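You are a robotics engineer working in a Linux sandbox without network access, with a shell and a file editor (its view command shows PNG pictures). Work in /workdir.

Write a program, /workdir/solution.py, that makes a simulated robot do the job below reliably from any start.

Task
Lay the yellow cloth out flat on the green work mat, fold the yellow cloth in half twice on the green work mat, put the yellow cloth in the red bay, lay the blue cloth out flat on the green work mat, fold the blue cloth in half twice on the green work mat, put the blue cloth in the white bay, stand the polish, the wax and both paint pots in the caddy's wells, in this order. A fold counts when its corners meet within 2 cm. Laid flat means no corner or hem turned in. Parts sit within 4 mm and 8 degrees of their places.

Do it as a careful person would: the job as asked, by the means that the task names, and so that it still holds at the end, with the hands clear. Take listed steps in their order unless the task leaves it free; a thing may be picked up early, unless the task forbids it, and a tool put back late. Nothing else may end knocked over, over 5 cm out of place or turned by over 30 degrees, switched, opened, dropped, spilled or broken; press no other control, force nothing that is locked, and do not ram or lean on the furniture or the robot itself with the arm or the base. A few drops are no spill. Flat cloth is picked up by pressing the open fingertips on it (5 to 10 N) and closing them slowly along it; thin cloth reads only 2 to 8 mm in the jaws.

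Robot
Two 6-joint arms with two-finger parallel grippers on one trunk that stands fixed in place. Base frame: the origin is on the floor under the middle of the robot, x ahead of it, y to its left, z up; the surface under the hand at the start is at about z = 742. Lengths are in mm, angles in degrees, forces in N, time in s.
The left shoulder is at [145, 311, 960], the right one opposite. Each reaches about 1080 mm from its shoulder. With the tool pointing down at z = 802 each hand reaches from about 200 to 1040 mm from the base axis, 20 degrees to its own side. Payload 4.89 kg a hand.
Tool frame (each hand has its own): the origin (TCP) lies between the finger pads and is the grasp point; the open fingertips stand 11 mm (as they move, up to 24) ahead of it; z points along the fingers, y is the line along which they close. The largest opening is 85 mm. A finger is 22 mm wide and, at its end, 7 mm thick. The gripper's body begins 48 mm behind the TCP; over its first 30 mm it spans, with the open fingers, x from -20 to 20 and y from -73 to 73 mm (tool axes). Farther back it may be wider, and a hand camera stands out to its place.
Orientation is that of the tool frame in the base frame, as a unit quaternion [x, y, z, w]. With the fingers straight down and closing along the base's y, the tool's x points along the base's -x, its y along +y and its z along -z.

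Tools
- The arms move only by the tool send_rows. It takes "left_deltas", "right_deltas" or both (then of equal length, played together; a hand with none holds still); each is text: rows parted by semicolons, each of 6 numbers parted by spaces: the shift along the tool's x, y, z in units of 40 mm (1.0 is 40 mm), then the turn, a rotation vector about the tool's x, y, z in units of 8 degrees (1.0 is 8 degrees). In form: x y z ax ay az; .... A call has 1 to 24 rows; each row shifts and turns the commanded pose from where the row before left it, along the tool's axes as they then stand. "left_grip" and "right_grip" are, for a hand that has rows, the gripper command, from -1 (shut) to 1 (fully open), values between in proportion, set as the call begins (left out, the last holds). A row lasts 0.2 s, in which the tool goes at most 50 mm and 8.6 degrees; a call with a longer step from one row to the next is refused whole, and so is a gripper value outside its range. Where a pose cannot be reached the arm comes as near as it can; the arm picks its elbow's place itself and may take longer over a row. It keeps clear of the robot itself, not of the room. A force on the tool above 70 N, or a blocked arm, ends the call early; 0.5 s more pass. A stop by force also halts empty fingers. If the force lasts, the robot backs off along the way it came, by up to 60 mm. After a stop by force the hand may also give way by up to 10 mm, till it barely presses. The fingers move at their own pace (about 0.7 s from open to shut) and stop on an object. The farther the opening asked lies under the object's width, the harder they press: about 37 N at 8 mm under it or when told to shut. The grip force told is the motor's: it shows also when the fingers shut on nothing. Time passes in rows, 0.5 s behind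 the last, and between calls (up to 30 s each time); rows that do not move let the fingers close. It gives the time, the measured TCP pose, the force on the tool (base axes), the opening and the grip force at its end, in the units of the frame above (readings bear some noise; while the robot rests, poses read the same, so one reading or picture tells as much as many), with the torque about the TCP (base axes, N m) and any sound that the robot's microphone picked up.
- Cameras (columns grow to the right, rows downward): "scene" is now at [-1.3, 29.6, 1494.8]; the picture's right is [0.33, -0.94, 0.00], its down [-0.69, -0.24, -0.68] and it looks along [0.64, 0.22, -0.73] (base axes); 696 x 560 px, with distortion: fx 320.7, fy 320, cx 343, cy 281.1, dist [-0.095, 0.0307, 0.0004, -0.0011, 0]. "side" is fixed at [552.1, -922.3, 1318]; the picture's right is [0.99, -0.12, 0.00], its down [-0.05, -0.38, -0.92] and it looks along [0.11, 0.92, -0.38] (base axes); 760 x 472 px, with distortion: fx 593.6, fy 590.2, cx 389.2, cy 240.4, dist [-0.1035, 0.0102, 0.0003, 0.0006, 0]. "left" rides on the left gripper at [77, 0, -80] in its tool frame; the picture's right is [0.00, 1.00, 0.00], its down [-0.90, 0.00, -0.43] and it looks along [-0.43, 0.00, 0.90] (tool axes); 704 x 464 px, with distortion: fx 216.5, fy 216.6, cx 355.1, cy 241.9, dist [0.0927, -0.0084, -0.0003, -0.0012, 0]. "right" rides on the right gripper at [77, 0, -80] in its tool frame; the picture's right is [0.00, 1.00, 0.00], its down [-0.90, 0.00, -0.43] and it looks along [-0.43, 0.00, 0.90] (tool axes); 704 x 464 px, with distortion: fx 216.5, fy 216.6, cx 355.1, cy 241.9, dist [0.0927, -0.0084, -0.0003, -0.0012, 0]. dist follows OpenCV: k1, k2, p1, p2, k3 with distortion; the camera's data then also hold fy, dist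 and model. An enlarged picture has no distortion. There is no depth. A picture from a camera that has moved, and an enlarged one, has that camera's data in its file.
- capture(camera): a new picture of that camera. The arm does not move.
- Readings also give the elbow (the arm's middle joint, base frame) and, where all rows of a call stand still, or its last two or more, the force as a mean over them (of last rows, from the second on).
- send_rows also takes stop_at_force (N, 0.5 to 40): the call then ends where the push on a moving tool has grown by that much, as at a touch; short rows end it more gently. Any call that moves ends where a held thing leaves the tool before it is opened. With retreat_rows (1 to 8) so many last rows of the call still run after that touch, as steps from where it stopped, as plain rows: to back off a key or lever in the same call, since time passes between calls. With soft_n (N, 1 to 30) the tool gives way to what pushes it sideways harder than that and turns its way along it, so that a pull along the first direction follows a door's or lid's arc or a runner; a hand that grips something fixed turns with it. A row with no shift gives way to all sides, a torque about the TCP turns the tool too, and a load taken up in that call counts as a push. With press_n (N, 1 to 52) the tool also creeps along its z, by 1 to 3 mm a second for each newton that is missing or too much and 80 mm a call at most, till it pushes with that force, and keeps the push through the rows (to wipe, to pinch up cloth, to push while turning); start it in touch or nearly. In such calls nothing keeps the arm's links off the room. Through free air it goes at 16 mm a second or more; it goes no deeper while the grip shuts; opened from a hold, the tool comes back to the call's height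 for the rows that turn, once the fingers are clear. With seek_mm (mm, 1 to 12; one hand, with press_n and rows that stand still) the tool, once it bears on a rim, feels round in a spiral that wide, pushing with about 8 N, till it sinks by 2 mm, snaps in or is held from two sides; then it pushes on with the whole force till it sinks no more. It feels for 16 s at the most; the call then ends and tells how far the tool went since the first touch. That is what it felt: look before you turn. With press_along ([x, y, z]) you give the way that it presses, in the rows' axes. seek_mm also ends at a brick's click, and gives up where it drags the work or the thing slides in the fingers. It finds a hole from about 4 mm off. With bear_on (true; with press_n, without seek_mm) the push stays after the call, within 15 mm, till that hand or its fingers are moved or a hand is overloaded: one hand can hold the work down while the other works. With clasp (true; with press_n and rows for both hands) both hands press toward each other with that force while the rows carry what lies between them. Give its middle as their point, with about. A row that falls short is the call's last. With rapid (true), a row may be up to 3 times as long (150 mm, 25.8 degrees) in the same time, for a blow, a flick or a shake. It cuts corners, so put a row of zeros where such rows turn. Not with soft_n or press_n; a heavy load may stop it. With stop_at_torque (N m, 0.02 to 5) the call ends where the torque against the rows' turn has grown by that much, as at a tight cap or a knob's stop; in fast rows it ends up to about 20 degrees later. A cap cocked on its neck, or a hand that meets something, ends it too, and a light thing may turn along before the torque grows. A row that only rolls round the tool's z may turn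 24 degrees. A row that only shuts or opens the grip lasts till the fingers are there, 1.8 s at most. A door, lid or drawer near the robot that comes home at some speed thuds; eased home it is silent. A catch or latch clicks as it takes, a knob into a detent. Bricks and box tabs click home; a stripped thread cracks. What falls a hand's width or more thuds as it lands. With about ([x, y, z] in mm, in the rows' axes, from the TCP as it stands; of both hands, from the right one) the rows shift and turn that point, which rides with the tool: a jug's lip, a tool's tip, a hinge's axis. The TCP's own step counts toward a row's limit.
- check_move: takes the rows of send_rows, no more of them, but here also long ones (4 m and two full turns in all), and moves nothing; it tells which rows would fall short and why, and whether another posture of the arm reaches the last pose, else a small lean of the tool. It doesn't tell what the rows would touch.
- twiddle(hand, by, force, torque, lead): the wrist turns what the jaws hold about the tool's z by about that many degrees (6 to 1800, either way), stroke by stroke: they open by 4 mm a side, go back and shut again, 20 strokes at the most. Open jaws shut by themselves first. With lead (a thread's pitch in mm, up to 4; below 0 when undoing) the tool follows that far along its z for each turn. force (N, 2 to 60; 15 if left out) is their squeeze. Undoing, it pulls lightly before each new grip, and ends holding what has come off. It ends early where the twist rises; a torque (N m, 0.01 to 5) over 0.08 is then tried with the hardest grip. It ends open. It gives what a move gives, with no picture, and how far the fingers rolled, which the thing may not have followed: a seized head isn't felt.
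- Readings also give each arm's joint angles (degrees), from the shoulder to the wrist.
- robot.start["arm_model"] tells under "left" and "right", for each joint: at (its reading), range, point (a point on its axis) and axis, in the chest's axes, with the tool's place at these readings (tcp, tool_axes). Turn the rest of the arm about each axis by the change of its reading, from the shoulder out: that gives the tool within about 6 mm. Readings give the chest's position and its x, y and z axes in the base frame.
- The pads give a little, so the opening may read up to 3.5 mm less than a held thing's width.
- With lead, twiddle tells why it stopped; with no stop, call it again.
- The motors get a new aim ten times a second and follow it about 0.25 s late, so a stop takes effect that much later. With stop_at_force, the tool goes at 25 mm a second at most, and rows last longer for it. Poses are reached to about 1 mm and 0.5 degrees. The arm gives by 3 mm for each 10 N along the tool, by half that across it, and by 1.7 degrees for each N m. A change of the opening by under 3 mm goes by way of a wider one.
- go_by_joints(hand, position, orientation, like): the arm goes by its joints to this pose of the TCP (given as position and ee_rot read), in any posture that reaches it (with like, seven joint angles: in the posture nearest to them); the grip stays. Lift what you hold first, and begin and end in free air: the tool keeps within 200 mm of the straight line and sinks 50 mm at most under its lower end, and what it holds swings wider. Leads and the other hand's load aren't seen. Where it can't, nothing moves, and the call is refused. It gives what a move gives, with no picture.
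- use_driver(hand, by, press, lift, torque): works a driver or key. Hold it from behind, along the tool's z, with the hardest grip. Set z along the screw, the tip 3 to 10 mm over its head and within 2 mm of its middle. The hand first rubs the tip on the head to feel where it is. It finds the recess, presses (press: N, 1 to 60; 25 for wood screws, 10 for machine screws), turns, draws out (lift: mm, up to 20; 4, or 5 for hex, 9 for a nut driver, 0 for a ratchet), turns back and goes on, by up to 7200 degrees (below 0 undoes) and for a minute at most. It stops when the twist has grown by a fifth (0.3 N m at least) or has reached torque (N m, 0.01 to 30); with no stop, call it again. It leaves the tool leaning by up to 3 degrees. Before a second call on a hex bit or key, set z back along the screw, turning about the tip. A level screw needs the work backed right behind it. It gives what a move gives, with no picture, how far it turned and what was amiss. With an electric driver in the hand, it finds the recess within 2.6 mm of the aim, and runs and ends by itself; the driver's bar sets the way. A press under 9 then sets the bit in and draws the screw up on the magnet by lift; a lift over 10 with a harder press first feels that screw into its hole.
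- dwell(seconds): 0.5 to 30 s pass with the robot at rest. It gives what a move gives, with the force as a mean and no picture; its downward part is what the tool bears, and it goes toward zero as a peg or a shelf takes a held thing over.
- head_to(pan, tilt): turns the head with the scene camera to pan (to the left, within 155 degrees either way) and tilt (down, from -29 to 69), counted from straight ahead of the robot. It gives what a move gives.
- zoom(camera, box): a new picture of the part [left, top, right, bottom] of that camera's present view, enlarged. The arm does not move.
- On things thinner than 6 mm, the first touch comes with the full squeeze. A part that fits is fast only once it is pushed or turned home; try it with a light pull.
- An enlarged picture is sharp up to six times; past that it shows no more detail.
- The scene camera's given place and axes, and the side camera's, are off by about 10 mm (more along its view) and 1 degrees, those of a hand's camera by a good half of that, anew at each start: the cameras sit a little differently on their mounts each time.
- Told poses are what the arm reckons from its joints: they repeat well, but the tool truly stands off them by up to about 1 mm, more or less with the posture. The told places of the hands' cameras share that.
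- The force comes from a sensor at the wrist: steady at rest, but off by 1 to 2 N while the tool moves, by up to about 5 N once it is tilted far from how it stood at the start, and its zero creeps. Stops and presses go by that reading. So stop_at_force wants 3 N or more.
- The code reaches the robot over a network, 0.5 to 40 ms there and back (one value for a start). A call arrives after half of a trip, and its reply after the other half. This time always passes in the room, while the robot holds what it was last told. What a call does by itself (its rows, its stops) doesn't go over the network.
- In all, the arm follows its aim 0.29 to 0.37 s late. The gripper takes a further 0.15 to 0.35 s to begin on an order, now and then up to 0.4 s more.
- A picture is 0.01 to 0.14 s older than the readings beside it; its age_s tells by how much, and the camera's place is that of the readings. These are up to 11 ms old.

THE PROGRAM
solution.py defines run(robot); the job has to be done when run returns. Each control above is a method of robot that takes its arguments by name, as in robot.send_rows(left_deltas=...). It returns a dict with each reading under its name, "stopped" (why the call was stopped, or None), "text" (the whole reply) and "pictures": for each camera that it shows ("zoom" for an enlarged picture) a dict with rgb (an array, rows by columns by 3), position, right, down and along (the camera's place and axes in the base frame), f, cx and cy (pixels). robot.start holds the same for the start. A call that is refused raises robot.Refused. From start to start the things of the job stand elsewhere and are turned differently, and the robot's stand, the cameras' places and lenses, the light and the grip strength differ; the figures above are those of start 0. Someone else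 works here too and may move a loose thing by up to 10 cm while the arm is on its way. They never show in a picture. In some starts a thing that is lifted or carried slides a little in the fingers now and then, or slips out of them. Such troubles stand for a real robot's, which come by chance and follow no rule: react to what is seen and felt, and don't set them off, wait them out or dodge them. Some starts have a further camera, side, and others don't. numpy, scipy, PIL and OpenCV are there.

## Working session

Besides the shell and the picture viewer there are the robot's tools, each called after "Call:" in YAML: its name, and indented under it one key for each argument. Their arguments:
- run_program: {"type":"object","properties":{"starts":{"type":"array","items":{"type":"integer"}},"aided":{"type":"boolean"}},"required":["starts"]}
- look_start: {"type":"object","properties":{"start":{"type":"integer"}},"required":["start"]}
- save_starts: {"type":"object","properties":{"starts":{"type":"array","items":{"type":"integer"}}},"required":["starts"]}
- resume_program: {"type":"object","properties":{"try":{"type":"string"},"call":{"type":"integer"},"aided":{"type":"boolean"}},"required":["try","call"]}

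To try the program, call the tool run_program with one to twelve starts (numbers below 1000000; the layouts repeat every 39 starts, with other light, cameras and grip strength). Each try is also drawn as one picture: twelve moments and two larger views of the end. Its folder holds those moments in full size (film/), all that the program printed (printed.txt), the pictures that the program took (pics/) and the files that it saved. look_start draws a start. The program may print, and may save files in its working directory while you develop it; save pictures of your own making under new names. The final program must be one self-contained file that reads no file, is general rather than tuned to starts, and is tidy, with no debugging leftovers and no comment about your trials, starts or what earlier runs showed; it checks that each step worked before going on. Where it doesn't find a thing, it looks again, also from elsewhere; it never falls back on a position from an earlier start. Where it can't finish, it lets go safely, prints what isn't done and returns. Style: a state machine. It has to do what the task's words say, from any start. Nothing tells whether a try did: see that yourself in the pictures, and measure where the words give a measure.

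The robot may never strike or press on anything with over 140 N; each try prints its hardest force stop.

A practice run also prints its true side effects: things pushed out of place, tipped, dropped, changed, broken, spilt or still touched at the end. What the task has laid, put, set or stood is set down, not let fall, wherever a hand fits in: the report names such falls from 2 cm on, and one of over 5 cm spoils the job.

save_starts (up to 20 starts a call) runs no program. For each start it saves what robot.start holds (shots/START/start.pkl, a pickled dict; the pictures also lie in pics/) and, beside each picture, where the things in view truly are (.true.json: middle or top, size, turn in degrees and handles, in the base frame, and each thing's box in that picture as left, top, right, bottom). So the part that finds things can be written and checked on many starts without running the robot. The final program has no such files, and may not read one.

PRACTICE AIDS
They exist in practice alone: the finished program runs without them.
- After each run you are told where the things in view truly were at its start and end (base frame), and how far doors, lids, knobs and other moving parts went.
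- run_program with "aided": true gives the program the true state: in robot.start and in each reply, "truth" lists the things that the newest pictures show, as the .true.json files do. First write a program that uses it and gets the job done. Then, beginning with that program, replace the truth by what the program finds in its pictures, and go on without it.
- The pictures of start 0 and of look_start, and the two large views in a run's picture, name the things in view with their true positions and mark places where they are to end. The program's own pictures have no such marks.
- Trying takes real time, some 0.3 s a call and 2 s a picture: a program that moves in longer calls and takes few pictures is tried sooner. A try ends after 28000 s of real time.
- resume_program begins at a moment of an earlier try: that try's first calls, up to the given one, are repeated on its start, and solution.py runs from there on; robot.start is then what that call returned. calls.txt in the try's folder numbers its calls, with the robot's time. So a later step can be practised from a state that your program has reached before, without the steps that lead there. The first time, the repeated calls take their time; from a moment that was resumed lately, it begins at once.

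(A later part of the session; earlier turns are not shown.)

```bash
cd /workdir; cat src/f_cloth.py
```

```text
# ---------------------------------------------------------------- handling a cloth

LANE_Y = 80.0                   # the middle of the strip of the mat on which cloths are laid
HEAPS = {"yellow": (-60, 340), "blue": (140, 340)}      # where to look first, in the mat's frame
OUTWARD = {LEFT: 1, RIGHT: -1}
SPLAY = {LEFT: 15.0, RIGHT: 25.0}

# Ways to lay what hangs from the hands: advance, height, the fingertips' trailing lean, mm a row.
TRAIL_WAY = ((0, 370, 0, 12), (30, 330, 0, 22), (110, 285, 0, 22), (210, 200, 0, 22), (340, 50, -15, 22),
             (370, 20, -15, 22))
SPREAD_WAY = ((0, 280, 0, 12), (25, 237, 0, 15), (75, 192, 0, 18), (165, 117, -8, 22), (270, 32, -15, 22),
              (305, 18, -15, 12))
FOLD_WAY = ((0, 152, 0, 25), (1, 150, 0, 0.7), (12, 132, 0, 14), (27, 112, 0, 14), (62, 88, 12, 16),
            (112, 50, 30, 16), (147, 21, 30, 16), (162, 12, 30, 10))
FLAT_TILT = 48.0                # the hand's lean as it takes cloth from the side
TAIL = 60.0                     # a trailed square follows the hand like a point so far behind it
WRIST_NEAR = 312.0              # a wrist nearer than this meets the trunk


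def placed(hold, frame, height, lean=(0, 0)):
    """The poses of hands that stand as the hold ({hand: pose}) says within a frame."""
    return {h: tilted(pose(frame.at(p[:2]), height, p[3] + frame.yaw, *p[4:]), lean) for h, p in hold.items()}


def laying(hold, start, direction, way):
    """The stations that lay a hanging cloth from a start frame on, along a direction in that frame."""
    ahead, stations = turned(direction, start.yaw), []
    for advance, height, lean, step in way:
        place = start.centre + advance * ahead
        if ahead[0] < -0.7:
            lean = min(lean, np.degrees((place[0] - WRIST_NEAR) / 266))
        stations.append({**placed(hold, Frame(place, start.yaw), height, -lean * ahead), "step": step})
    return stations


def abreast(span):
    """The hold of two hands side by side, leaning apart where they are close."""
    return {h: pose([0, side * span / 2], 0, -90 * side, SPLAY[h] * ramp(span, 205, 130)) for h, side in OUTWARD.items()}


class Cloth:
    """Spreads, folds and puts away the cloth of one colour."""

    def __init__(self, bench, colour):
        self.bench, self.arms, self.colour = bench, bench.arms, colour
        self.outline = self.view = None
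        self.centre = None              # where it should lie
        self.held_at = []               # where the hands last let go of it
        self.sense = 0                  # the sense in which it was just spread
        self.random = np.random.default_rng(0)

    def trace(self, centre, half, level):
        """Takes the outline of the cloth, as lying on that level, from where the camera is."""
        SPY[0].tag = 'look ' + self.colour  # DBG
        self.view = self.bench.eye.enlarged(centre, half)
        SPY[0].tag = ''  # DBG
        rim = cloth_rim(self.view, self.colour, centre, half + 100, self.bench.caddy, level)
        self.outline = None if rim is None else Outline(rim)
        return self.outline

    def look(self, centre, half, height, level=2.0):
        """Takes the outline from above, with the hands clear of the cloth."""
        poses = [pose(centre + [45, 0], h) for h in range(height, height - 101, -20)]
        above = next((p for p in poses if self.arms.reaches(LEFT, p)), None)
        above = self.bench.vantage(poses[-1][:2], poses[-1][2]) if above is None else above
        self.arms.travel({LEFT: above, RIGHT: self.bench.aside()}, 85)
        return self.trace(centre, half, level)

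    def find(self):
        """Looks for the cloth where it should lie, else elsewhere; and again, if it is off the picture's middle."""
        places = list(self.bench.mat.at([HEAPS[self.colour], (0, LANE_Y + 20), (-160, 100), (0, -150)]))
        for centre in places if self.centre is None else [self.centre] + places[1:] + places[:1]:
            for _ in range(3):
                if self.look(centre, 225, 330) is None:
                    break
                if np.abs(self.outline.rim - centre).max() < 185:
                    return self.outline
                offset = self.bench.mat.offsets((self.outline.rim.min(axis=0) + self.outline.rim.max(axis=0)) / 2)
                centre, last = self.bench.mat.at(np.clip(offset, [-200, -200], [150, 350])), centre
                if norm(centre - last) < 30:
                    return self.outline
        if self.outline is None:
            raise Setback(f"the {self.colour} cloth is not to be seen")
        return self.outline

    def carry(self, stations, rest=1):
        """Takes the held cloth through stations, with the tools leaning where reach needs it."""
        hands = [h for h in HANDS if h in stations[0]]
        for station, hand in itertools.product(stations, hands):
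            leaned = self.arms.leaned(hand, station[hand])
            station[hand] = station[hand] if leaned is None else leaned
        self.check_hold(hands)
        self.arms.follow(stations, rest=rest)
        self.check_hold(hands)

    def check_hold(self, hands):
        if min(self.arms.width(h) for h in hands) < 1.0:
            raise Slipped(f"the {self.colour} cloth is not in the fingers")

    def press(self, grips, force):
        """Sets the fingertips on the cloth and lowers them till they push with that force.

        An arm that is drawn in is stiff, and pushes less.
        """
        arms = self.arms
        touch = {h: raised(p, 2 + 11 * np.sin(np.radians(abs(p[4])))) for h, p in grips.items()}
        wanted = {h: np.interp(arm_shape(h, p)[1], [300, 500], [0.7 * force, force]) for h, p in grips.items()}
        arms.follow([{h: raised(p, 9) for h, p in touch.items()}], step=20, rest=4)
        free = {h: arms.force(h)[2] for h in grips}
        IMB(self, grips, 0)  # DBG
        arms.follow([touch], step=3, stop_at_force=8, rest=3)
        for _ in range(10):
            lack = {h: wanted[h] - arms.force(h)[2] + free[h] for h in grips if arms.aims[h][2] > touch[h][2] - 9}
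            lack = {h: newtons for h, newtons in lack.items() if not -3 < newtons < 1}
            if not lack:
                return
            arms.follow([{h: raised(arms.aims[h], -np.clip(newtons / 3.5, -1, 2.5)) for h, newtons in lack.items()}],
                        rest=3)

    def pinch(self, grips):
        """Presses the open fingertips on the cloth and closes them along it."""
        arms = self.arms
        arms.travel({h: raised(p, 55) for h, p in grips.items()}, 30, rest=0)
        for force in (5.5, 8.0):
            self.press(grips, force)
            IMB(self, grips, 1)  # DBG
            arms.stay(list(grips), opening=0)
            DBG('   shut', *[(h[0], round(arm_shape(h, p)[1]), round(p[4]), round(arms.pose(h)[2], 1), arms.force(h)[2], self.imb[h], arms.width(h)) for h, p in grips.items()])
            grips = {h: p for h, p in grips.items() if arms.width(h) < 1.8}
            if not grips:
                return
            for h in grips: TIPS(SPY[0], 'miss', h)  # DBG
            arms.follow([{h: raised(p, 25) for h, p in grips.items()}], step=8, opening=30, rest=0)
        raise Setback("the fingers missed the cloth")

    def let_go(self, hands, opening=30.0):
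        """Opens the fingers, draws them back along themselves and lifts them."""
        arms = self.arms
        arms.stay(hands, 3, opening=opening)
        back = {h: arms.aims[h] - np.r_[tool_frame(arms.aims[h])[1][:, 2] * 30, 0, 0, 0] for h in hands}
        arms.follow([back, {h: raised(p, 25) for h, p in back.items()}], step=15, rest=0)

    def grip_at(self, hand, vertex, side, facing):
        """What speaks against pinching at a vertex, along its hem on one side (1 or -1), and the pose for it.

        A pinch leaves a crease. Along a hem that does no harm; across a corner it turns the corner in.
        """
        square, choices = ramp(vertex.angle, 50, 80), []
        place = vertex.place + (34 - 7 * square) * turned(vertex.inward, -16 * side * square)
        yaw = facing + wrap(bearing(vertex.inward) + side * (15 + 30 * square) - facing, 180)
        for turn in range(-20, 21, 10) if self.bench.room_at(place) else ():
            ends = self.arms.pitched(hand, [pose(place, self.bench.level(place) + h, yaw + turn) for h in (0, 60)])
            if ends is not None:
                heel = np.clip(ends[0][4], -8, 8) * heading(yaw + turn)
                choices.append(((turn / 25) ** 2 + (ends[0][4] / 50) ** 2,
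                                shifted(ends[0], heel * (heel @ vertex.inward > 0))))
        return min(choices, key=lambda choice: choice[0], default=(np.inf, None))

    def choose_point(self):
        """The best grip for the left hand alone (at a likely corner, else anywhere), and its vertex."""
        outline, choices = self.outline, []
        spots = list(outline.vertices)
        for place in outline.rim[::40]:
            inward = unit(outline.frame.centre - place)
            spots += [Vertex(0, place + depth * inward, inward, 0, -0.55 - depth / 100) for depth in (0, 35)]
        for spot, side in itertools.product(spots, (1, -1)):
            cost, grip = self.grip_at(LEFT, spot, side, 0)
            if grip is not None and outline.depth(grip[:2]) > 5:
                choices.append((spot.corner - cost + self.random.normal(0, 0.1), grip, spot))
        if not choices:
            raise Setback(f"the {self.colour} cloth is out of reach")
        return max(choices, key=lambda choice: choice[0])[1:]

    def trail(self, grip, vertex):
        """Lifts the cloth by one point till it hangs, and trails it out across the mat."""
        mat = self.bench.mat
        start = Frame(mat.at([-30, 330]), mat.yaw + 7)
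        hold = {LEFT: pose([0, 0], 0, np.clip(wrap(grip[3] + 90 - bearing(vertex.inward)), -135, 135))}
        self.pinch({LEFT: grip})
        self.centre, self.held_at, self.sense = start.at([0, -225]), [], 0
        self.carry([{LEFT: pose(grip[:2] + share * (start.centre - grip[:2]), height, grip[3]), "step": step}
                    for share, height, step in ((0.1, 120, 25), (0.6, 370, 35))], rest=0)
        self.carry(laying(hold, start, [0, -1], TRAIL_WAY))
        self.let_go([LEFT])

    def choose_pair(self):
        """The best grips for both hands, at best at the ends of a hem that hung free, and the sense to lay in.

        The sense is 1 away from the robot and -1 toward it; the cloth keeps its upper side up.
        """
        outline, choices = self.outline, []
        for right, left in itertools.permutations(outline.vertices, 2):
            span, turn = norm(left.place - right.place), wrap(bearing(left.place - right.place) - 90)
            if span < 150 or not -80 < turn < 100:
                continue
            costs, grips = zip(*(self.grip_at(h, v, np.copysign(1, across(v.inward) @ heading(facing)), facing)
                                 for h, v, facing in ((LEFT, left, turn - 90), (RIGHT, right, turn + 90))))
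            hem = ramp(outline.waviness(left, right), 25, 10) * ramp(abs(span - 240), 45, 20)
            again = sum(norm(v.place - place) < 55 for v in (left, right) for place in self.held_at)
            merit = ((left.corner + right.corner) * (1 + 0.5 * hem) + hem + min(span, 260) / 200
                     - 2 * left.corner * right.corner * ramp(span, 265, 285) - 0.5 * again ** 2
                     - sum(costs) - (turn / 150) ** 2 + self.random.normal(0, 0.1))
            if np.isfinite(merit) and hand_gap(dict(zip(HANDS, grips))) > 20:
                sense = -np.copysign(1, (left.inward + right.inward) @ heading(turn))
                choices.append((merit, dict(zip(HANDS, grips)), sense))
        return max(choices, key=lambda choice: choice[0])[1:] if choices else None

    def spread(self, grips, sense):
        """Lifts the cloth by two points, draws it out between them and lays it on the mat."""
        mat = self.bench.mat
        line = grips[LEFT][:2] - grips[RIGHT][:2]
        middle, span, turn = grips[RIGHT][:2] + line / 2, norm(line) - 4, wrap(bearing(line) - 90 - mat.yaw)
        farthest = min(np.clip(790 - mat.centre[0], 140, 205), self.bench.free_depth() - 45)
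        nearest = max(WRIST_NEAR + 45 - mat.centre[0], -230)
        start = Frame(mat.at([nearest if sense > 0 else farthest, LANE_Y]), mat.yaw)
        aloft, stations = placed(abreast(span), start, 0), []
        for share, height in ((0, 40), (0.1, 120), (0.25, 200), (0.5, 265), (0.75, 280), (1, 280)):
            frame = Frame(middle + share * (start.at([40 * sense, 0]) - middle), mat.yaw + (1 - share) * turn)
            stations.append({h: np.r_[p[:3], grips[h][3:] + share * (aloft[h][3:] - grips[h][3:])]
                             for h, p in placed(abreast(span), frame, height).items()} | {"step": 28})
        self.pinch(grips)
        self.centre, self.held_at, self.sense = start.at([205 * sense, 0]), [], 0
        self.carry(stations, rest=3)
        if self.outline.open < 0.85:
            span = self.draw_out(span)
        self.carry(laying(abreast(span), start, [sense, 0], SPREAD_WAY))
        self.held_at, self.sense = [self.arms.aims[h][:2] for h in HANDS], sense
        self.let_go(HANDS)

    def draw_out(self, span):
        """Parts the hands till the cloth between them begins to pull; returns the span just short of that."""
        arms = self.arms
        line = unit(arms.aims[LEFT][:2] - arms.aims[RIGHT][:2])
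        ends = {h: shifted(arms.aims[h], OUTWARD[h] * line * max(300 - span, 1) / 2) for h in HANDS}

        def pull():
            return (arms.force(RIGHT) - arms.force(LEFT))[:2] @ line / 2

        slack = pull()
        for _ in range(8):
            if not arms.follow([ends], step=2, stop_at_force=2.5, rest=0):
                break
            arms.stay(HANDS, 3)
            DBG('   pull', round(norm(arms.pose(LEFT)[:2] - arms.pose(RIGHT)[:2])), pull() - slack)
            if pull() - slack > 0.8:
                break
        DBG('   drawn', round(span), round(norm(arms.pose(LEFT)[:2] - arms.pose(RIGHT)[:2])), pull() - slack, [arms.width(h) for h in HANDS])
        return norm(arms.pose(LEFT)[:2] - arms.pose(RIGHT)[:2]) - 7

    def smooth(self):
        """Slides the cloth back by its trailing corners, which pulls out the pleat along the hem that was held."""
        arms, corners, back = self.arms, self.outline.corners, -60 * self.sense * heading(self.bench.mat.yaw)
        grips = {}
        for hand, corner in zip(HANDS, corners[[3, 0] if self.sense > 0 else [2, 1]]):
            p = pose(corner + 24 * unit(corners.mean(axis=0) - corner), 0, -90 * OUTWARD[hand])
            grips[hand] = (arms.pitched(hand, [p, raised(shifted(p, back), 40)]) or [p])[0]
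        self.centre, self.held_at, self.sense = corners.mean(axis=0) + back, [], 0
        arms.travel({h: raised(p, 40) for h, p in grips.items()}, 0, rest=0)
        self.press(grips, 3.0)
        ends = {h: shifted(arms.aims[h], back) for h in HANDS}
        arms.follow([ends | {"step": 8}, {h: raised(p, 30) for h, p in ends.items()}], step=15, rest=0)

    def midline(self, first):
        """The rim's points in the middles of a side and of the opposite one."""
        corners = np.roll(self.outline.corners, -first, axis=0)
        ends = corners[:2].mean(axis=0), corners[2:].mean(axis=0)
        return [self.outline.crossing(end, ends[1] - ends[0]) for end in ends]

    def fold_once(self):
        """Lifts the flat cloth by its middle line, so that it hangs folded, and lays it as a strip.

        The strip's right end juts out over the caddy's rim, where a finger can get under both
        its layers. The right hand keeps hold of the fold there.
        """
        arms, caddy = self.arms, self.bench.caddy
        right, left = self.midline(0)
        frame = Frame((right + left) / 2, bearing(left - right) - 90)
        hold = {h: pose([0, OUTWARD[h] * (norm(left - right) / 2 - 12)], 0, -90) for h in HANDS}
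        grips = {h: arms.pitched(h, [p, raised(p, FOLD_WAY[0][1])], 24) for h, p in placed(hold, frame, 0).items()}
        if any(ends is None or not self.bench.room_at(ends[0][:2]) for ends in grips.values()):
            raise Setback(f"the {self.colour} cloth lies out of reach for a fold")
        hems_x = max(78, WRIST_NEAR + 312 - caddy.centre[0])
        start = Frame(caddy.at([hems_x + 50, BAY_HALF - 29 + norm(left - right) / 2]), caddy.yaw)
        way = laying(hold, start, [-1, 0], FOLD_WAY)
        for station in way:
            station[RIGHT][2] += np.interp(station[RIGHT][2], [12, 112], [CADDY_TOP + 4, 0])
        self.pinch({h: ends[0] for h, ends in grips.items()})
        self.carry([{h: ends[1] for h, ends in grips.items()} | {"step": 16}], rest=0)
        self.carry(way)
        self.let_go([LEFT])
        held = way[-1][RIGHT]
        arms.move(RIGHT, tilted(pose(held, held[2], caddy.yaw - 90), 45 * heading(caddy.yaw)), rest=0)

    def look_at_strip(self):
        """The corners of the strip that the right hand holds: far right, far left and near left."""
        centre = self.arms.aims[RIGHT][:2] + [50, 115]
        self.arms.travel({LEFT: self.bench.vantage(centre + [110, 30], 220)}, 85)
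        if self.trace(centre, 170, 4) is None:
            raise Setback(f"the {self.colour} cloth is not to be seen")
        corners = self.outline.corners[1:].copy()
        corners[0] = self.view.ground(self.view.pixels(at_height(corners[0], 4)), CADDY_TOP + 2)
        return corners

    def grasp_flat(self, corner):
        """Takes the corner that juts out over the rim from the side; returns the hand's yaw for that."""
        arms, caddy = self.arms, self.bench.caddy
        x, y = caddy.offsets(corner) + [-15, 17]
        nail, ahead = caddy.at([max(x, 52), min(y, BAY_HALF - 6)]), heading(caddy.yaw + 90)
        for yaw in caddy.yaw + np.r_[15, -190:-211:-2]:
            pointing = heading(wrap(yaw, 180) + 90)
            grip = tilted(pose(nail + 14 * pointing, CADDY_FLOOR + 21, yaw), FLAT_TILT * pointing)
            ready = shifted(grip, -22 * ahead)
            if arms.reaches(LEFT, ready) and (yaw < -90 or arm_shape(LEFT, ready)[1] < 780):
                break
        else:
            raise Setback(f"the end of the {self.colour} cloth is out of reach")
        arms.move(LEFT, self.bench.vantage(nail + [40, 130], 170, max(yaw, -150)), rest=0)
        arms.follow([{LEFT: raised(ready, 45)}, {LEFT: ready, "step": 10}, {LEFT: grip, "step": 6},
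                     {LEFT: raised(grip, 12), "step": 6}], opening=42)
        TIPS(SPY[0], 'in', LEFT, (235, 150, 475, 350))  # DBG
        arms.stay([LEFT], opening=0)
        DBG('   flat', round(yaw), round(x), round(y), arms.width(LEFT), round(hand_gap(arms.aims)))
        return yaw

    def fold_twice(self, corners):
        """Turns the strip's right half over onto its left half, like a page."""
        arms, ahead = self.arms, heading(self.bench.caddy.yaw)
        yaw = self.grasp_flat(corners[0])
        end = bearing(corners[1] - corners[2])
        starts = {h: arms.aims[h][:2] for h in HANDS}
        goals = {LEFT: Frame(corners[1], end).at([-15, -18]), RIGHT: Frame(corners[2], end).at([13, -12])}
        stations = []
        for angle in (18, 35, 50, 70, 90, 110, 130, 150, 165, 180):
            cos, sin = heading(angle)
            share, twist = (1 - cos) / 2, (1 - cos) * (-15 if yaw > -90 else 22)
            at = {h: pose(starts[h] + share * (goals[h] - starts[h]), 40 - 25 * share + 72 * sin) for h in HANDS}
            at[LEFT][3], at[RIGHT][3] = yaw + twist, bearing(ahead) - 90 + angle
            lean = (FLAT_TILT - 78 * share) * heading(wrap(yaw, 180) + twist + 90) - 10 * sin * ahead
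            stations.append({LEFT: tilted(at[LEFT], lean), RIGHT: tilted(at[RIGHT], 45 * ahead), "step": 14})
        self.carry(stations, rest=2)
        arms.follow([{h: raised(arms.aims[h], 4) for h in HANDS}], opening=16, rest=0)
        self.let_go(HANDS, 16)

    def gather(self, edge, inward):
        """Takes a fold with all its layers: one finger pins them, the other sweeps the mat up to it."""
        def stance(opening):
            sin = 2.6 / (max(opening, 8) + 7)
            return pose(edge + (22 - max(opening, 5) / 2) * inward, sin * (max(opening, 5) / 2 + 7),
                        bearing(inward) - 90, 0, np.degrees(np.arcsin(sin)))

        arms = self.arms
        arms.travel({LEFT: self.bench.vantage(self.bench.mat.at([-40, 230]), 200),
                     RIGHT: raised(stance(30), 25)}, 30, rest=0)
        self.press({RIGHT: stance(30)}, 5)
        lift = arms.aims[RIGHT][2] - stance(30)[2]
        for opening in (25, 20, 15, 10, 0):
            arms.move(RIGHT, raised(stance(opening), lift), opening=opening, rest=0)
        DBG('   loop', round(arm_shape(RIGHT, stance(0))[1]), lift, arms.force(RIGHT)[2], arms.width(RIGHT))

    def put_away(self):
        """Takes the folded cloth by its last fold and trails it low over the rim into its bay."""
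        bay, inward = self.bay(), across(unit(self.outline.corners[1] - self.outline.corners[0]))
        self.gather(self.midline(0)[0], inward)
        grip = self.arms.aims[RIGHT]
        tail = grip[:2] + TAIL * inward
        knots = np.array([tail, tail - 60 * inward, bay.at([0, 170]), bay.at([0, 110])])
        shares = np.linspace(0, 1, 11)[:, None]
        tails = shares ** [0, 1, 2, 3] * (1 - shares) ** [3, 2, 1, 0] * [1, 3, 3, 1] @ knots
        tails = np.vstack([tails, bay.at([[0, y] for y in np.linspace(90, TAIL - 51, 5)])])
        stations = []
        for tail, course in zip(tails[1:], np.gradient(tails, axis=0)[1:]):
            place = tail + TAIL * unit(course)
            height = min(50, 13 + 0.8 * norm(place - grip[:2]), 19 + 0.6 * norm(tail - tails[-1]))
            tilt = min(35, np.degrees((place[0] - WRIST_NEAR) / 266) / max(-unit(course)[0], 0.01))
            stations.append({RIGHT: pose(place, height, bearing(-course) - 90, 0, tilt), "step": 12})
        stations[-1][RIGHT][5] = 28
        self.carry(stations)
        self.centre = bay.centre
        self.let_go([RIGHT], 22)

    def unevenness(self):
        return unevenness(self.view, self.outline.frame, np.maximum(self.outline.half - 20, 10))

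    def bay(self):
        return Frame(self.bench.caddy.at(BAYS[self.colour]), self.bench.caddy.yaw)
```

```bash
cd /workdir; cat src/g_job.py; cat dev/main.py; cat dev/dbg.py
```

```text
# ---------------------------------------------------------------- the job

def is_spread(outline):
    return outline.open > 0.84 and outline.sides[1::2].min() > 232 and outline.sides[::2].min() > 205


def is_flat(outline):
    return outline.open > 0.985 and np.abs(outline.sides - SIDE - 3).max() < 11 and outline.gaps.max() < 8.5


def is_strip(corners, gaps):
    sides = np.linalg.norm(np.diff(corners, axis=0), axis=1)
    return np.abs(sides - [240, 127]).max() < 14 and gaps[1:3].max() < 14


def is_square(cloth):
    """Whether the layers lie on one another: none sticks out, and no hem shows far inside the rim."""
    outline = cloth.outline
    return (outline is not None and np.abs(outline.sides - 125).max() < 14 and outline.gaps.max() < 12
            and cloth.unevenness() < 0.048)


class Job:
    """The state machine: each state is a method that does one step and returns the next state."""

    def __init__(self, robot):
        self.robot = robot
        self.arms = Arms(robot)
        self.bench = Bench(self.arms)
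        self.cloths = [Cloth(self.bench, colour) for colour in BAYS]

    @property
    def cloth(self):
        return self.cloths[0]

    def run(self):
        state, setbacks = self.survey, 0
        for _ in range(200):
            try:
                last = state  # DBG
                state = state()
                if NOTE(self, last, state): break  # DBG
            except (Setback, self.robot.Refused) as trouble:
                DBG('SETBACK', state.__name__, str(trouble)[:90], *[(self.arms.pose(h).round(), self.arms.width(h)) for h in HANDS])
                setbacks += 1
                state = self.recover
            if state is None or setbacks > 25:
                break

    def survey(self):
        self.bench.survey()
        return self.clear_mat

    def clear_mat(self):
        bench = self.bench
        if any(s.place is None for s in bench.supplies):
            bench.locate_supplies(bench.overviews())
        if not bench.in_the_way():
            return self.inspect
        bench.park(min(bench.in_the_way(), key=lambda s: (s.kind is not POLISH, -s.place[0])))
        return self.clear_mat

    def inspect(self):
        cloth = self.cloth
        outline = cloth.find()
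        if cloth.sense and is_spread(outline):
            return self.smooth
        if is_flat(outline):
            return self.fold_once
        return self.trail if self.bench.mat.offsets(outline.frame.centre)[1] > 280 else self.spread

    def trail(self):
        self.cloth.trail(*self.cloth.choose_point())
        return self.inspect

    def spread(self):
        choice = self.cloth.choose_pair()
        if choice is None:
            return self.trail
        self.cloth.spread(*choice)
        return self.inspect

    def smooth(self):
        self.cloth.smooth()
        return self.inspect

    def fold_once(self):
        self.bench.check_caddy()
        self.cloth.fold_once()
        return self.fold_twice

    def fold_twice(self):
        corners = self.cloth.look_at_strip()
        STRIP(self, corners)  # DBG
        if not is_strip(corners, self.cloth.outline.gaps):
            self.cloth.let_go([RIGHT])
            return self.inspect
        self.cloth.fold_twice(corners)
        return self.check_square

    def check_square(self):
        hands = np.mean([self.arms.pose(h)[:2] for h in HANDS], axis=0)
        self.cloth.centre = hands + [10, -55]
        self.cloth.look(self.cloth.centre, 130, 200, 6)
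        return self.put_away if is_square(self.cloth) else self.inspect

    def put_away(self):
        self.cloth.put_away()
        return self.check_bay

    def check_bay(self):
        cloth, bay = self.cloth, self.cloth.bay()
        outline = cloth.look(bay.centre, 120, 200, 10)
        NOTE(self, self.check_bay, self.check_bay); DBG('   bay', outline and (bay.offsets(outline.rim).min(0), bay.offsets(outline.rim).max(0)))  # DBG
        if not is_square(cloth) or np.abs(bay.offsets(outline.rim)).max() > BAY_HALF + 3:
            return self.trail if outline else self.inspect
        self.cloths.pop(0)
        return self.inspect if self.cloths else self.stow

    def stow(self):
        bench = self.bench
        supply = next((s for s in bench.supplies if not s.stowed), None)
        if supply is None:
            return None
        if supply.place is None:
            bench.locate_supplies(bench.overviews())
        if supply.place is None:
            raise Setback(f"the {supply.kind.name} is not to be seen")
        bench.stow(supply)
        return self.stow

    def recover(self):
        """Sets down what the hands hold, and lets go of it."""
        arms, mat = self.arms, self.bench.mat
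        if self.bench.caddy is None:
            return self.survey
        shut = {h: arms.pose(h) for h in HANDS if arms.width(h) < 15}
        if any(arms.width(h) > 0.5 and p[2] > 25 for h, p in shut.items()):
            room = min(min(mat.offsets(p[:2])[0] + 150, p[2]) for p in shut.values())
            arms.follow([{h: np.r_[p[:2] - turned([max(room, 0), 0], mat.yaw), 25, p[3:]] for h, p in shut.items()}], step=20)
        for hand in HANDS:
            if arms.width(hand) < 60:
                self.cloths[0].let_go([hand], arms.width(hand) + 22) if self.cloths else arms.stay([hand], 2, opening=arms.width(hand) + 15)
        return self.clear_mat if self.cloths else self.stow
def run(robot):
    Job(Spy(robot)).run()

import pickle, time
np.set_printoptions(suppress=True, precision=1, linewidth=200)
class Spy:
    """dev wrapper: counts calls, keeps truth, saves pictures"""
    def __init__(s, robot):
        SPY.append(s); s._r=robot; s.start=robot.start; s.Refused=robot.Refused; s.calls=0; s.truth={}; s.last=dict(robot.start); s.pots=[]
        s._note(robot.start,'start')
        if 'left_position' not in s.start:
            s.start=dict(s.dwell(seconds=0.5))
    def _note(s,rep,name):
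        s.last.update(rep)
        T=rep.get('truth') or []
        for t in T: s.truth[t['name']]=t
        if T: s.pots=[t for t in T if t['name']=='paint pot'] or s.pots
        for c,p in (rep.get('pictures') or {}).items():
            d=dict(p); d['rgb']=cv2.imencode('.png',np.ascontiguousarray(p['rgb'][...,::-1]))[1]
            d['truth']=dict(s.truth); d['pots']=s.pots; d['tag']=getattr(s,'tag','') if 'tag' in s.__dict__ else ''
            d['readings']={k:v for k,v in s.last.items() if k.startswith(('left_','right_','time'))}
            pickle.dump(d,open(f'c{s.calls:04d}_{c}.pkl','wb'))
    def __getattr__(s,n):
        f=getattr(s._r,n)
        def g(**kw):
            rep=f(**kw); s.calls+=1; s._note(rep,n)
            if n=='send_rows':
                o={k:v for k,v in kw.items() if 'deltas' not in k}
                for h in HANDS:
                    if h+'_deltas' in kw:
                        r=np.array([x.split() for x in kw[h+'_deltas'].split(';')],float)
                        print(s.calls,rep['time_s'],h[0],len(r),r[:,:3].sum(0)*40,o,'->',np.array(rep[h+'_position'])-[0,0,766],'F',rep[h+'_wrist_force'],'m',rep.get(h+'_mean force',[0,0,'-'])[2],'w',rep[h+'_width'],(rep['stopped'] or '')[:60],file=TRACE,flush=True)
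                x=[l for l in rep['text'].split('\n') if l and not l.startswith(('left_','right_','chest','head','time','stops so')) and 'joints allow' not in l and 'as was asked' not in l]
                if x: DBG('      TEXT',x)
            return rep
        return g
    def st(s,h,tag=''):
        L=s.last; print(tag,'c',s.calls,'t',L['time_s'],h[0],L[h+'_position'],'F',L[h+'_wrist_force'],'w',L[h+'_width'])
    def cl(s,n='yellow cloth',tag=''):
        t=s.truth[n]; print('   ',tag,'c',s.calls,np.array(t['own_corners']).astype(int).tolist(),t['lies_open'],t['top_z']); return np.array(t['own_corners'])
LOG=open('log.txt','w')
SPY=[]; TRACE=open('trace.txt','w')
def DBG(*a):
    s=SPY[0] if SPY else None
    print(f'[{s.calls} {s.last["time_s"]:.0f}s]' if s else '',*a,file=LOG,flush=True)
def TIPS(S,tag,hand='left',box=(280,205,430,345)):
    S.tag='t '+tag; S.zoom(camera=hand,box=list(box)); S.tag=''
def OC(S,col='yellow'):
    return np.array(S.truth[col+' cloth']['own_corners'])-[0,0,742]
def pairs(c):
    D=np.linalg.norm(c[:,None]-c,axis=-1); return np.array([D[0,1],D[1,2],D[2,3],D[3,0],D[0,2],D[1,3]]).round().astype(int)
def TRUE(C,tag):
    S=SPY[0]; TIPS(S,tag); TIPS(S,tag,'right')
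    if C.colour+' cloth' in S.truth: c=OC(S,C.colour); DBG('  ',tag,[C.arms.width(h) for h in HANDS],pairs(c),'z',c[:,2])
def NOTE(J,last,nxt):
    S=SPY[0]; B=J.bench; n=last.__name__
    pickle.dump((B.eye.mount,B.mat.centre,B.mat.yaw,B.caddy.centre,B.caddy.yaw,[s.place for s in B.supplies]),open('state.pk' if J.cloths else 'state2.pk','wb')) if B.caddy else 0
    if J.cloths and J.cloth.outline and (n in('inspect','check_square') or last==nxt and n=='check_bay'):
        o=J.cloth.outline; t=S.truth.get(J.cloth.colour+' cloth')
        DBG(J.cloth.colour[0].upper(),n,'>',nxt.__name__,f'{o.open:.2f}',*((o.sides.round(),o.gaps.round(),f'u{100*J.cloth.unevenness():.1f}') if o.open>.85 or n!='inspect' else ()),'T',*((t['lies_open'],pairs(OC(S,J.cloth.colour)) if o.open>.85 or n!='inspect' else '') if t else ()))
    t=S.truth.get('polishing caddy')
    if t:
        c=np.array(t['centre'][:2])
        if not CAD or norm(CAD[-1]-c)>2: CAD.append(c); len(CAD)>1 and DBG('   CADDY moved',c-CAD[-2],'in',n,'believed',B.caddy.centre-c)
    if n=='stow': DBG('stow',[s.stowed for s in B.supplies])
    return S.last['time_s']>TMAX or STOP(J,n,nxt and nxt.__name__)
CAD=[]
def STRIP(J,k):
    S=SPY[0]; C=J.cloth; K=J.bench.caddy; t=C.colour+' cloth' in S.truth
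    DBG('   strip',K.offsets(k).ravel().round(),np.linalg.norm(np.diff(k,axis=0),axis=1).round(),C.outline.gaps[1:].round(),*(('T',np.sort(pairs(OC(S,C.colour)))[:2],np.c_[K.offsets(OC(S,C.colour)[:,:2]),OC(S,C.colour)[:,2]].round().ravel()) if t else ()))
TMAX=1100; STOP=lambda J,a,b:False
def IMB(C,G,k):
    A=C.arms; m={h:(tool_frame(A.pose(h))[1].T@A.readings[h+'_moment'])[0] for h in G}
    C.imb={h:round(100*(m[h]-C.imb[h])) for h in G} if k else m
```

```bash
cd /workdir; cat src/b_survey.py src/c_things.py src/d_outline.py
```

```text
# ---------------------------------------------------------------- colours

HUES = {"red": (-18, 18, 0.45), "yellow": (38, 80, 0.5), "green": (100, 168, 0.14),
        "teal": (165, 200, 0.3), "blue": (184, 228, 0.34)}       # from, to, least saturation
MAT_COLOUR = np.array([0.74, 1.0, 0.86])


def colour_mask(rgb, colour, strictness=1.0):
    hue, saturation, value = cv2.split(cv2.cvtColor(rgb.astype(np.float32), cv2.COLOR_RGB2HSV))
    low, high, least = HUES[colour]
    return ((hue - low) % 360 < high - low) & (saturation > least * strictness) & (value > 25)


def balanced(rgb):
    """The picture without its colour cast, judged by the mat."""
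    mat = rgb[colour_mask(rgb, "green")]
    if len(mat) < 2000:
        return rgb.astype(np.float32)
    seen = np.median(mat, axis=0)
    return (rgb * (MAT_COLOUR * seen[1] / seen)).astype(np.float32)


def grid(centre, half, pitch):
    """Plane points round a centre: rows go along x, columns along y."""
    half = np.broadcast_to(half, 2)
    axes = [c + pitch * np.arange(-int(h / pitch), int(h / pitch) + 1) for c, h in zip(centre, half)]
    return np.stack(np.meshgrid(*axes, indexing="ij"), axis=-1)


def largest_patch(mask):
    count, labels, stats, _ = cv2.connectedComponentsWithStats(mask.astype(np.uint8))
    return labels == 1 + stats[1:, cv2.CC_STAT_AREA].argmax() if count > 1 else labels > 0


def peak(profiles):
    """Each row's highest value and its place, to a fraction of a sample."""
    at = np.clip(profiles.argmax(axis=1), 1, profiles.shape[1] - 2)
    a, b, c = (profiles[np.arange(len(profiles)), at + k] for k in (-1, 0, 1))
    return b, at + np.clip((c - a) / 2 / np.maximum(2 * b - a - c, 1e-9), -1, 1)


# ---------------------------------------------------------------- the mat

class Frame:
    """The place and turn of something that lies on the table."""

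    def __init__(self, centre, yaw=0.0):
        self.centre, self.yaw = np.array(centre, float), float(yaw)

    def at(self, offsets):
        return self.centre + turned(offsets, self.yaw)

    def offsets(self, points):
        return turned(np.asarray(points, float) - self.centre, -self.yaw)


def find_mat(view):
    """The mat's rough place, from a picture of the whole table."""
    pitch = 5.0
    points = grid([700, 100], [650, 900], pitch)
    top = view.sample(at_height(points, 0))
    found = (colour_mask(top, "green") | colour_mask(top, "red")).astype(np.float32)
    cover = cv2.blur(found, tuple((2 * MAT_HALF[::-1] / pitch).astype(int)),
                     borderType=cv2.BORDER_CONSTANT)
    if cover.max() < 0.4:
        return None
    return Frame(points[cover > 0.99 * cover.max()].mean(axis=0))


def mat_edge_pixels(view, mat, reach):
    """Pixels on the mat's edges, each with its edge's outward normal in the mat's frame."""
    steps = np.linspace(-reach - 8, reach + 8, int(2 * reach + 17))
    pixels, normals = [], []
    for normal in np.array([[1.0, 0], [-1, 0], [0, 1]]):
        along = np.linspace(-0.96, 0.96, 60)[:, None] * across(normal)
        lines = ((normal + along) * MAT_HALF)[:, None] + steps[:, None] * normal
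        points = at_height(mat.at(lines), 0)
        rgb = view.sample(points).astype(np.float32)
        green = cv2.GaussianBlur(rgb[..., 1] - (rgb[..., 0] + rgb[..., 2]) / 2, (9, 1), 1.5)
        at = np.clip(peak(-np.gradient(green, axis=1))[1], 7, len(steps) - 8)
        rows, inner, outer = np.arange(len(at)), at.astype(int) - 6, at.astype(int) + 7
        is_mat, shown = colour_mask(rgb, "green"), view.shows(points)
        good = (is_mat[rows, inner] & ~is_mat[rows, outer] & shown[rows, inner] & shown[rows, outer]
                & (np.abs(steps[0] + at) < reach))
        edge = lines[:, 0] + at[:, None] * normal
        pixels.append(view.pixels(at_height(mat.at(edge[good]), 0)))
        normals.append(np.tile(normal, (good.sum(), 1)))
    return np.concatenate(pixels), np.concatenate(normals)


def calibrate(pictures, mat):
    """Fits the hand camera's mount and the mat's frame to the mat's edges in several pictures.

    Returns both, and the share of the edge points that agree with them.
    """
    fit = np.r_[np.zeros(6), mat.centre, mat.yaw]
    for reach in (60, 25, 8, 5):
        edges = [mat_edge_pixels(View(p, fit[:6]), Frame(fit[6:8], fit[8]), reach) for p in pictures]

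        def misses(x):
            frame = Frame(x[6:8], x[8])
            gaps = [((frame.offsets(View(p, x[:6]).ground(pixels)) - normals * MAT_HALF)
                     * normals).sum(axis=1) for p, (pixels, normals) in zip(pictures, edges)]
            return np.concatenate(gaps + [x[:3] / 4, x[3:6] / 0.5])

        fit = least_squares(misses, fit, loss="soft_l1" if reach > 10 else "cauchy",
                            f_scale=reach / 10).x
    agreeing = np.abs(misses(fit)) < 1.5
    return fit[:6], Frame(fit[6:8], fit[8]), agreeing.sum() / max(len(agreeing), 200)


# ---------------------------------------------------------------- the caddy and its supplies

Kind = namedtuple("Kind", "name radius height lid grip band band_height")
POLISH = Kind("polish", 16.5, 88.0, 9.7, 30.0, "blue", 35.0)
WAX = Kind("wax", 22.0, 36.0, 22.0, 20.0, "green", 14.0)
POT = Kind("paint pot", 12.5, 40.0, 11.4, 20.0, "teal", 24.0)

CADDY_OFFSET = np.array([13.0, -192.0])         # where it usually stands in the mat's frame
CADDY_HALF = np.array([202.0, 88.0])
CADDY_TOP, CADDY_FLOOR = 20.0, 4.0
BAYS = {"yellow": np.array([-114.0, 0.0]), "blue": np.array([114.0, 0.0])}
BAY_HALF = 83.0
WELLS = ((POLISH, 58.5), (WAX, -56.3), (POT, -13.8), (POT, 19.1))


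def ring_score(image, radius):
    """For each pixel, how well the image's edges follow a circle round it (1 at best)."""
    level = np.log(cv2.GaussianBlur(image.astype(np.float32), (0, 0), 0.8) + 20)
    slope = cv2.Sobel(level, -1, 1, 0) + 1j * cv2.Sobel(level, -1, 0, 1)
    field = (slope ** 2).sum(axis=-1) / ((np.abs(slope) ** 2).sum(axis=-1) + 0.25)
    span = np.arange(-int(radius) - 3, int(radius) + 4)
    spot = span + 1j * span[:, None]
    ring = np.exp(-0.5 * (np.abs(spot) - radius) ** 2)
    kernel = ring / ring.sum() * np.exp(2j * np.angle(spot))
    return sum(cv2.filter2D(part(field).astype(np.float32), -1, part(kernel).astype(np.float32))
               for part in (np.real, np.imag))


def disc_mean(values, radius):
    disc = cv2.getStructuringElement(cv2.MORPH_ELLIPSE, (2 * int(radius) + 1,) * 2)
    return cv2.filter2D(values.astype(np.float32), -1, disc / disc.sum())


def supply_score(view, kind, points, pitch):
    """How well the picture fits such a thing standing at each point, and where it can tell."""
    tops = at_height(points, kind.height)
    top = view.sample(tops)
    _, saturation, value = cv2.split(cv2.cvtColor(top.astype(np.float32), cv2.COLOR_RGB2HSV))
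    if kind.name == POLISH.name:
        lid_like = value < 55
    else:
        lid_like = (saturation < 0.3) & ~colour_mask(top, "green") & (value > 50)
    score = np.maximum(ring_score(top, kind.lid / pitch), 0) * disc_mean(lid_like, 0.85 * kind.lid / pitch)
    toward = view.place[:2] - points
    distance = np.linalg.norm(toward, axis=-1, keepdims=True) + 1e-6
    side = view.sample(at_height(points + kind.radius * toward / distance, kind.band_height))
    banded = disc_mean(colour_mask(side, kind.band), 2 / pitch)
    aslant = np.clip(((distance[..., 0] - kind.radius) / (view.place[2] - MAT_Z) - 0.12) / 0.15, 0, 1)
    score *= 1 - 0.55 * aslant * (1 - np.minimum(2 * banded, 1))
    return score, disc_mean(view.shows(tops), kind.lid / pitch + 2) > 0.99


def summit(score, points, pitch):
    """The place of a score's highest hill."""
    near = np.linalg.norm(points - points.reshape(-1, 2)[score.argmax()], axis=-1) < 4 * pitch
    weight = np.maximum(score - 0.8 * score.max(), 0) * near
    return (points * weight[..., None]).sum(axis=(0, 1)) / weight.sum()


def find_supply(views, kind, centre, half, pitch, taken=()):
    """Where near the centre a thing of that kind stands, outside the taken (place, radius) discs."""
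    points = grid(centre, np.add(half, kind.lid + 5), pitch)
    scores, shown = map(np.array, zip(*(supply_score(v, kind, points, pitch) for v in views)))
    score = (scores * shown).sum(axis=0) / np.maximum(shown.sum(axis=0), min(len(views), 2))
    for place, radius in taken:
        score[np.linalg.norm(points - place, axis=-1) < radius + 0.6 * kind.radius] = 0
    return summit(score, points, pitch) if score.max() > 0.25 else None


def find_well(view, kind, near, half):
    """The mouth of the empty well for that kind."""
    pitch = 0.5
    points = grid(near, half + kind.radius + 5, pitch)
    score = ring_score(view.sample(at_height(points, CADDY_TOP - 1)), (kind.radius + 1) / pitch)
    score[np.linalg.norm(points - near, axis=-1) > half] = 0
    return summit(score, points, pitch) if score.max() > 0.2 else None


def caddy_by_wells(view, near):
    """The frame of the caddy by its two large wells, while they are empty."""
    wells = [find_well(view, kind, near.at([0, y]), 15) for kind, y in WELLS[:2]]
    if wells[0] is None or wells[1] is None:
        return None
    yaw = bearing(wells[0] - wells[1]) - 90
    caddy = Frame(wells[0] - turned([0, WELLS[0][1]], yaw), yaw)
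    return caddy if norm(caddy.at([0, WELLS[1][1]]) - wells[1]) < 4 else None


def find_caddy(view, near):
    """The frame of the caddy: roughly by the red bay, then by the wells."""
    points = grid(near.at(BAYS["yellow"]), 220, 2.0)
    red = colour_mask(view.sample(at_height(points, CADDY_TOP / 2)), "red")
    red = cv2.morphologyEx(red.astype(np.uint8), cv2.MORPH_OPEN, np.ones((3, 3))) > 0
    bay = largest_patch(disc_mean(red, 25) > 0.01) & red
    if bay.sum() < 300:
        return caddy_by_wells(view, near)
    centre, _, angle = cv2.minAreaRect(points[bay].astype(np.float32))
    yaw = near.yaw + wrap(angle - near.yaw, 90)
    return caddy_by_wells(view, Frame(centre - turned(BAYS["yellow"], yaw), yaw)) or caddy_by_wells(view, near)


# ---------------------------------------------------------------- a cloth's outline

SIDE = 250.0
Vertex = namedtuple("Vertex", "index place inward angle corner")


def ramp(value, zero, one):
    return float(np.clip((value - zero) / (one - zero), 0, 1))


def cloth_rim(view, colour, centre, half, caddy, height=2.0):
    """The rim of the largest patch of that colour: anticlockwise, a point to each mm."""
    points = grid(centre, half, 1.0)
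    top = cv2.GaussianBlur(view.sample(at_height(points, height), balanced(view.rgb)), (0, 0), 0.8)
    over_caddy = (np.abs(caddy.offsets(points)) < CADDY_HALF + 12).all(axis=-1)
    mask = colour_mask(top, colour, np.where(over_caddy, 1.0, 0.55)).astype(np.uint8)
    mask = cv2.morphologyEx(cv2.medianBlur(mask, 3), cv2.MORPH_CLOSE, np.ones((3, 3)))
    mask = largest_patch(mask)
    if mask.sum() < 3000:
        return None
    contour = cv2.findContours(mask.astype(np.uint8), cv2.RETR_EXTERNAL, cv2.CHAIN_APPROX_NONE)[0][0]
    rim = gaussian_filter1d(points[contour[:, 0, 1], contour[:, 0, 0]], 1.0, axis=0, mode="wrap")
    if cv2.contourArea(rim.astype(np.float32), oriented=True) < 0:
        rim = rim[::-1]
    run = np.r_[0, np.cumsum(np.linalg.norm(np.diff(rim, axis=0), axis=1))]
    return np.column_stack([np.interp(np.arange(run[-1]), run, column) for column in rim.T])


def unevenness(view, frame, half):
    """The contrast of the strongest hem or crease that crosses a rectangle."""
    top = view.sample(at_height(frame.at(grid([0, 0], half, 0.5)), 8)).astype(np.float32)
    level = np.log(top.sum(axis=-1) + 10)
    return float(np.percentile(np.abs(cv2.GaussianBlur(level, (0, 0), 1.2) - cv2.GaussianBlur(level, (0, 0), 4)), 99.3))


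class Outline:
    """What a cloth's rim, seen from above, tells about how it lies."""

    def __init__(self, rim):
        self.rim = rim
        self.contour = rim.astype(np.float32)
        self.open = cv2.contourArea(self.contour) / SIDE ** 2
        centre, size, angle = cv2.minAreaRect(self.contour)
        self.frame = Frame(centre, wrap(angle, 90))
        self.half = np.abs(self.frame.offsets(rim)).max(axis=0)
        self.vertices = self._vertices()
        self.corners = self._corners()
        self.sides = np.linalg.norm(np.roll(self.corners, -1, axis=0) - self.corners, axis=1)
        self.gaps = np.array([max(-self.depth(corner), 0) for corner in self.corners])

    def _chords(self, near, far):
        def ahead(by):
            return np.roll(self.rim, -by, axis=0) @ [1, 1j]
        return ahead(-near) - ahead(-far), ahead(far) - ahead(near)

    def _turning(self, near, far):
        before, after = self._chords(near, far)
        return np.angle(after / before, deg=True)

    def _vertices(self):
        """The rim's points, each with how much it looks like one of the cloth's own corners."""
        turning, fine, wide = self._turning(0, 12), self._turning(1, 7), self._turning(4, 24)
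        before, after = self._chords(3, 20)
        vertices = []
        for i in np.flatnonzero((turning > 24) & (turning == maximum_filter1d(turning, 29, mode="wrap"))):
            inward = 1j * (before[i] / abs(before[i]) + after[i] / abs(after[i]))
            corner = ramp(fine[i], 50, 75) * ramp(wide[i], 55, 78) * (0.4 + 0.6 * ramp(wide[i], 135, 108))
            vertices.append(Vertex(i, self.rim[i], unit([inward.real, inward.imag]), 180 - wide[i], corner))
        return vertices

    def depth(self, point):
        """How far inside the rim a point lies."""
        return cv2.pointPolygonTest(self.contour, (float(point[0]), float(point[1])), True)

    def waviness(self, a, b):
        """How far the rim between two vertices strays from the straight line, on its straighter side."""
        gaps = np.roll(gap_to_segment(self.rim, a.place, b.place), -a.index)
        return min(part.max() for part in np.split(gaps, [(b.index - a.index) % len(gaps)]))

    def gap(self, point):
        return float(np.linalg.norm(self.rim - point, axis=1).min())

    def crossing(self, point, direction):
        """The rim's point next to a point, on the line through it in that direction."""
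        offsets = np.abs(turned(self.rim - point, -bearing(direction)))
        return self.rim[(offsets @ [1, 8]).argmin()]

    def _corners(self):
        """Where the hems of a four-sided cloth meet or would meet, anticlockwise from the near right."""
        corners = self.frame.at(SQUARE * self.half)
        for corner in corners:
            rim = np.roll(self.rim, -np.linalg.norm(self.rim - corner, axis=1).argmin(), axis=0)
            skip = int(min(8 + 1.5 * self.gap(corner), len(rim) / 12))
            span = len(rim) // 12
            (a, p), (b, q) = (cv2.fitLine(hem.astype(np.float32), cv2.DIST_L1, 0, 0.01, 0.01).reshape(2, 2)
                              for hem in (rim[skip:skip + span], rim[-skip - span:-skip]))
            if abs(across(a) @ b) > 0.8:
                corner[:] = p + a * ((q - p) @ across(b)) / (a @ across(b))
        return corners
```

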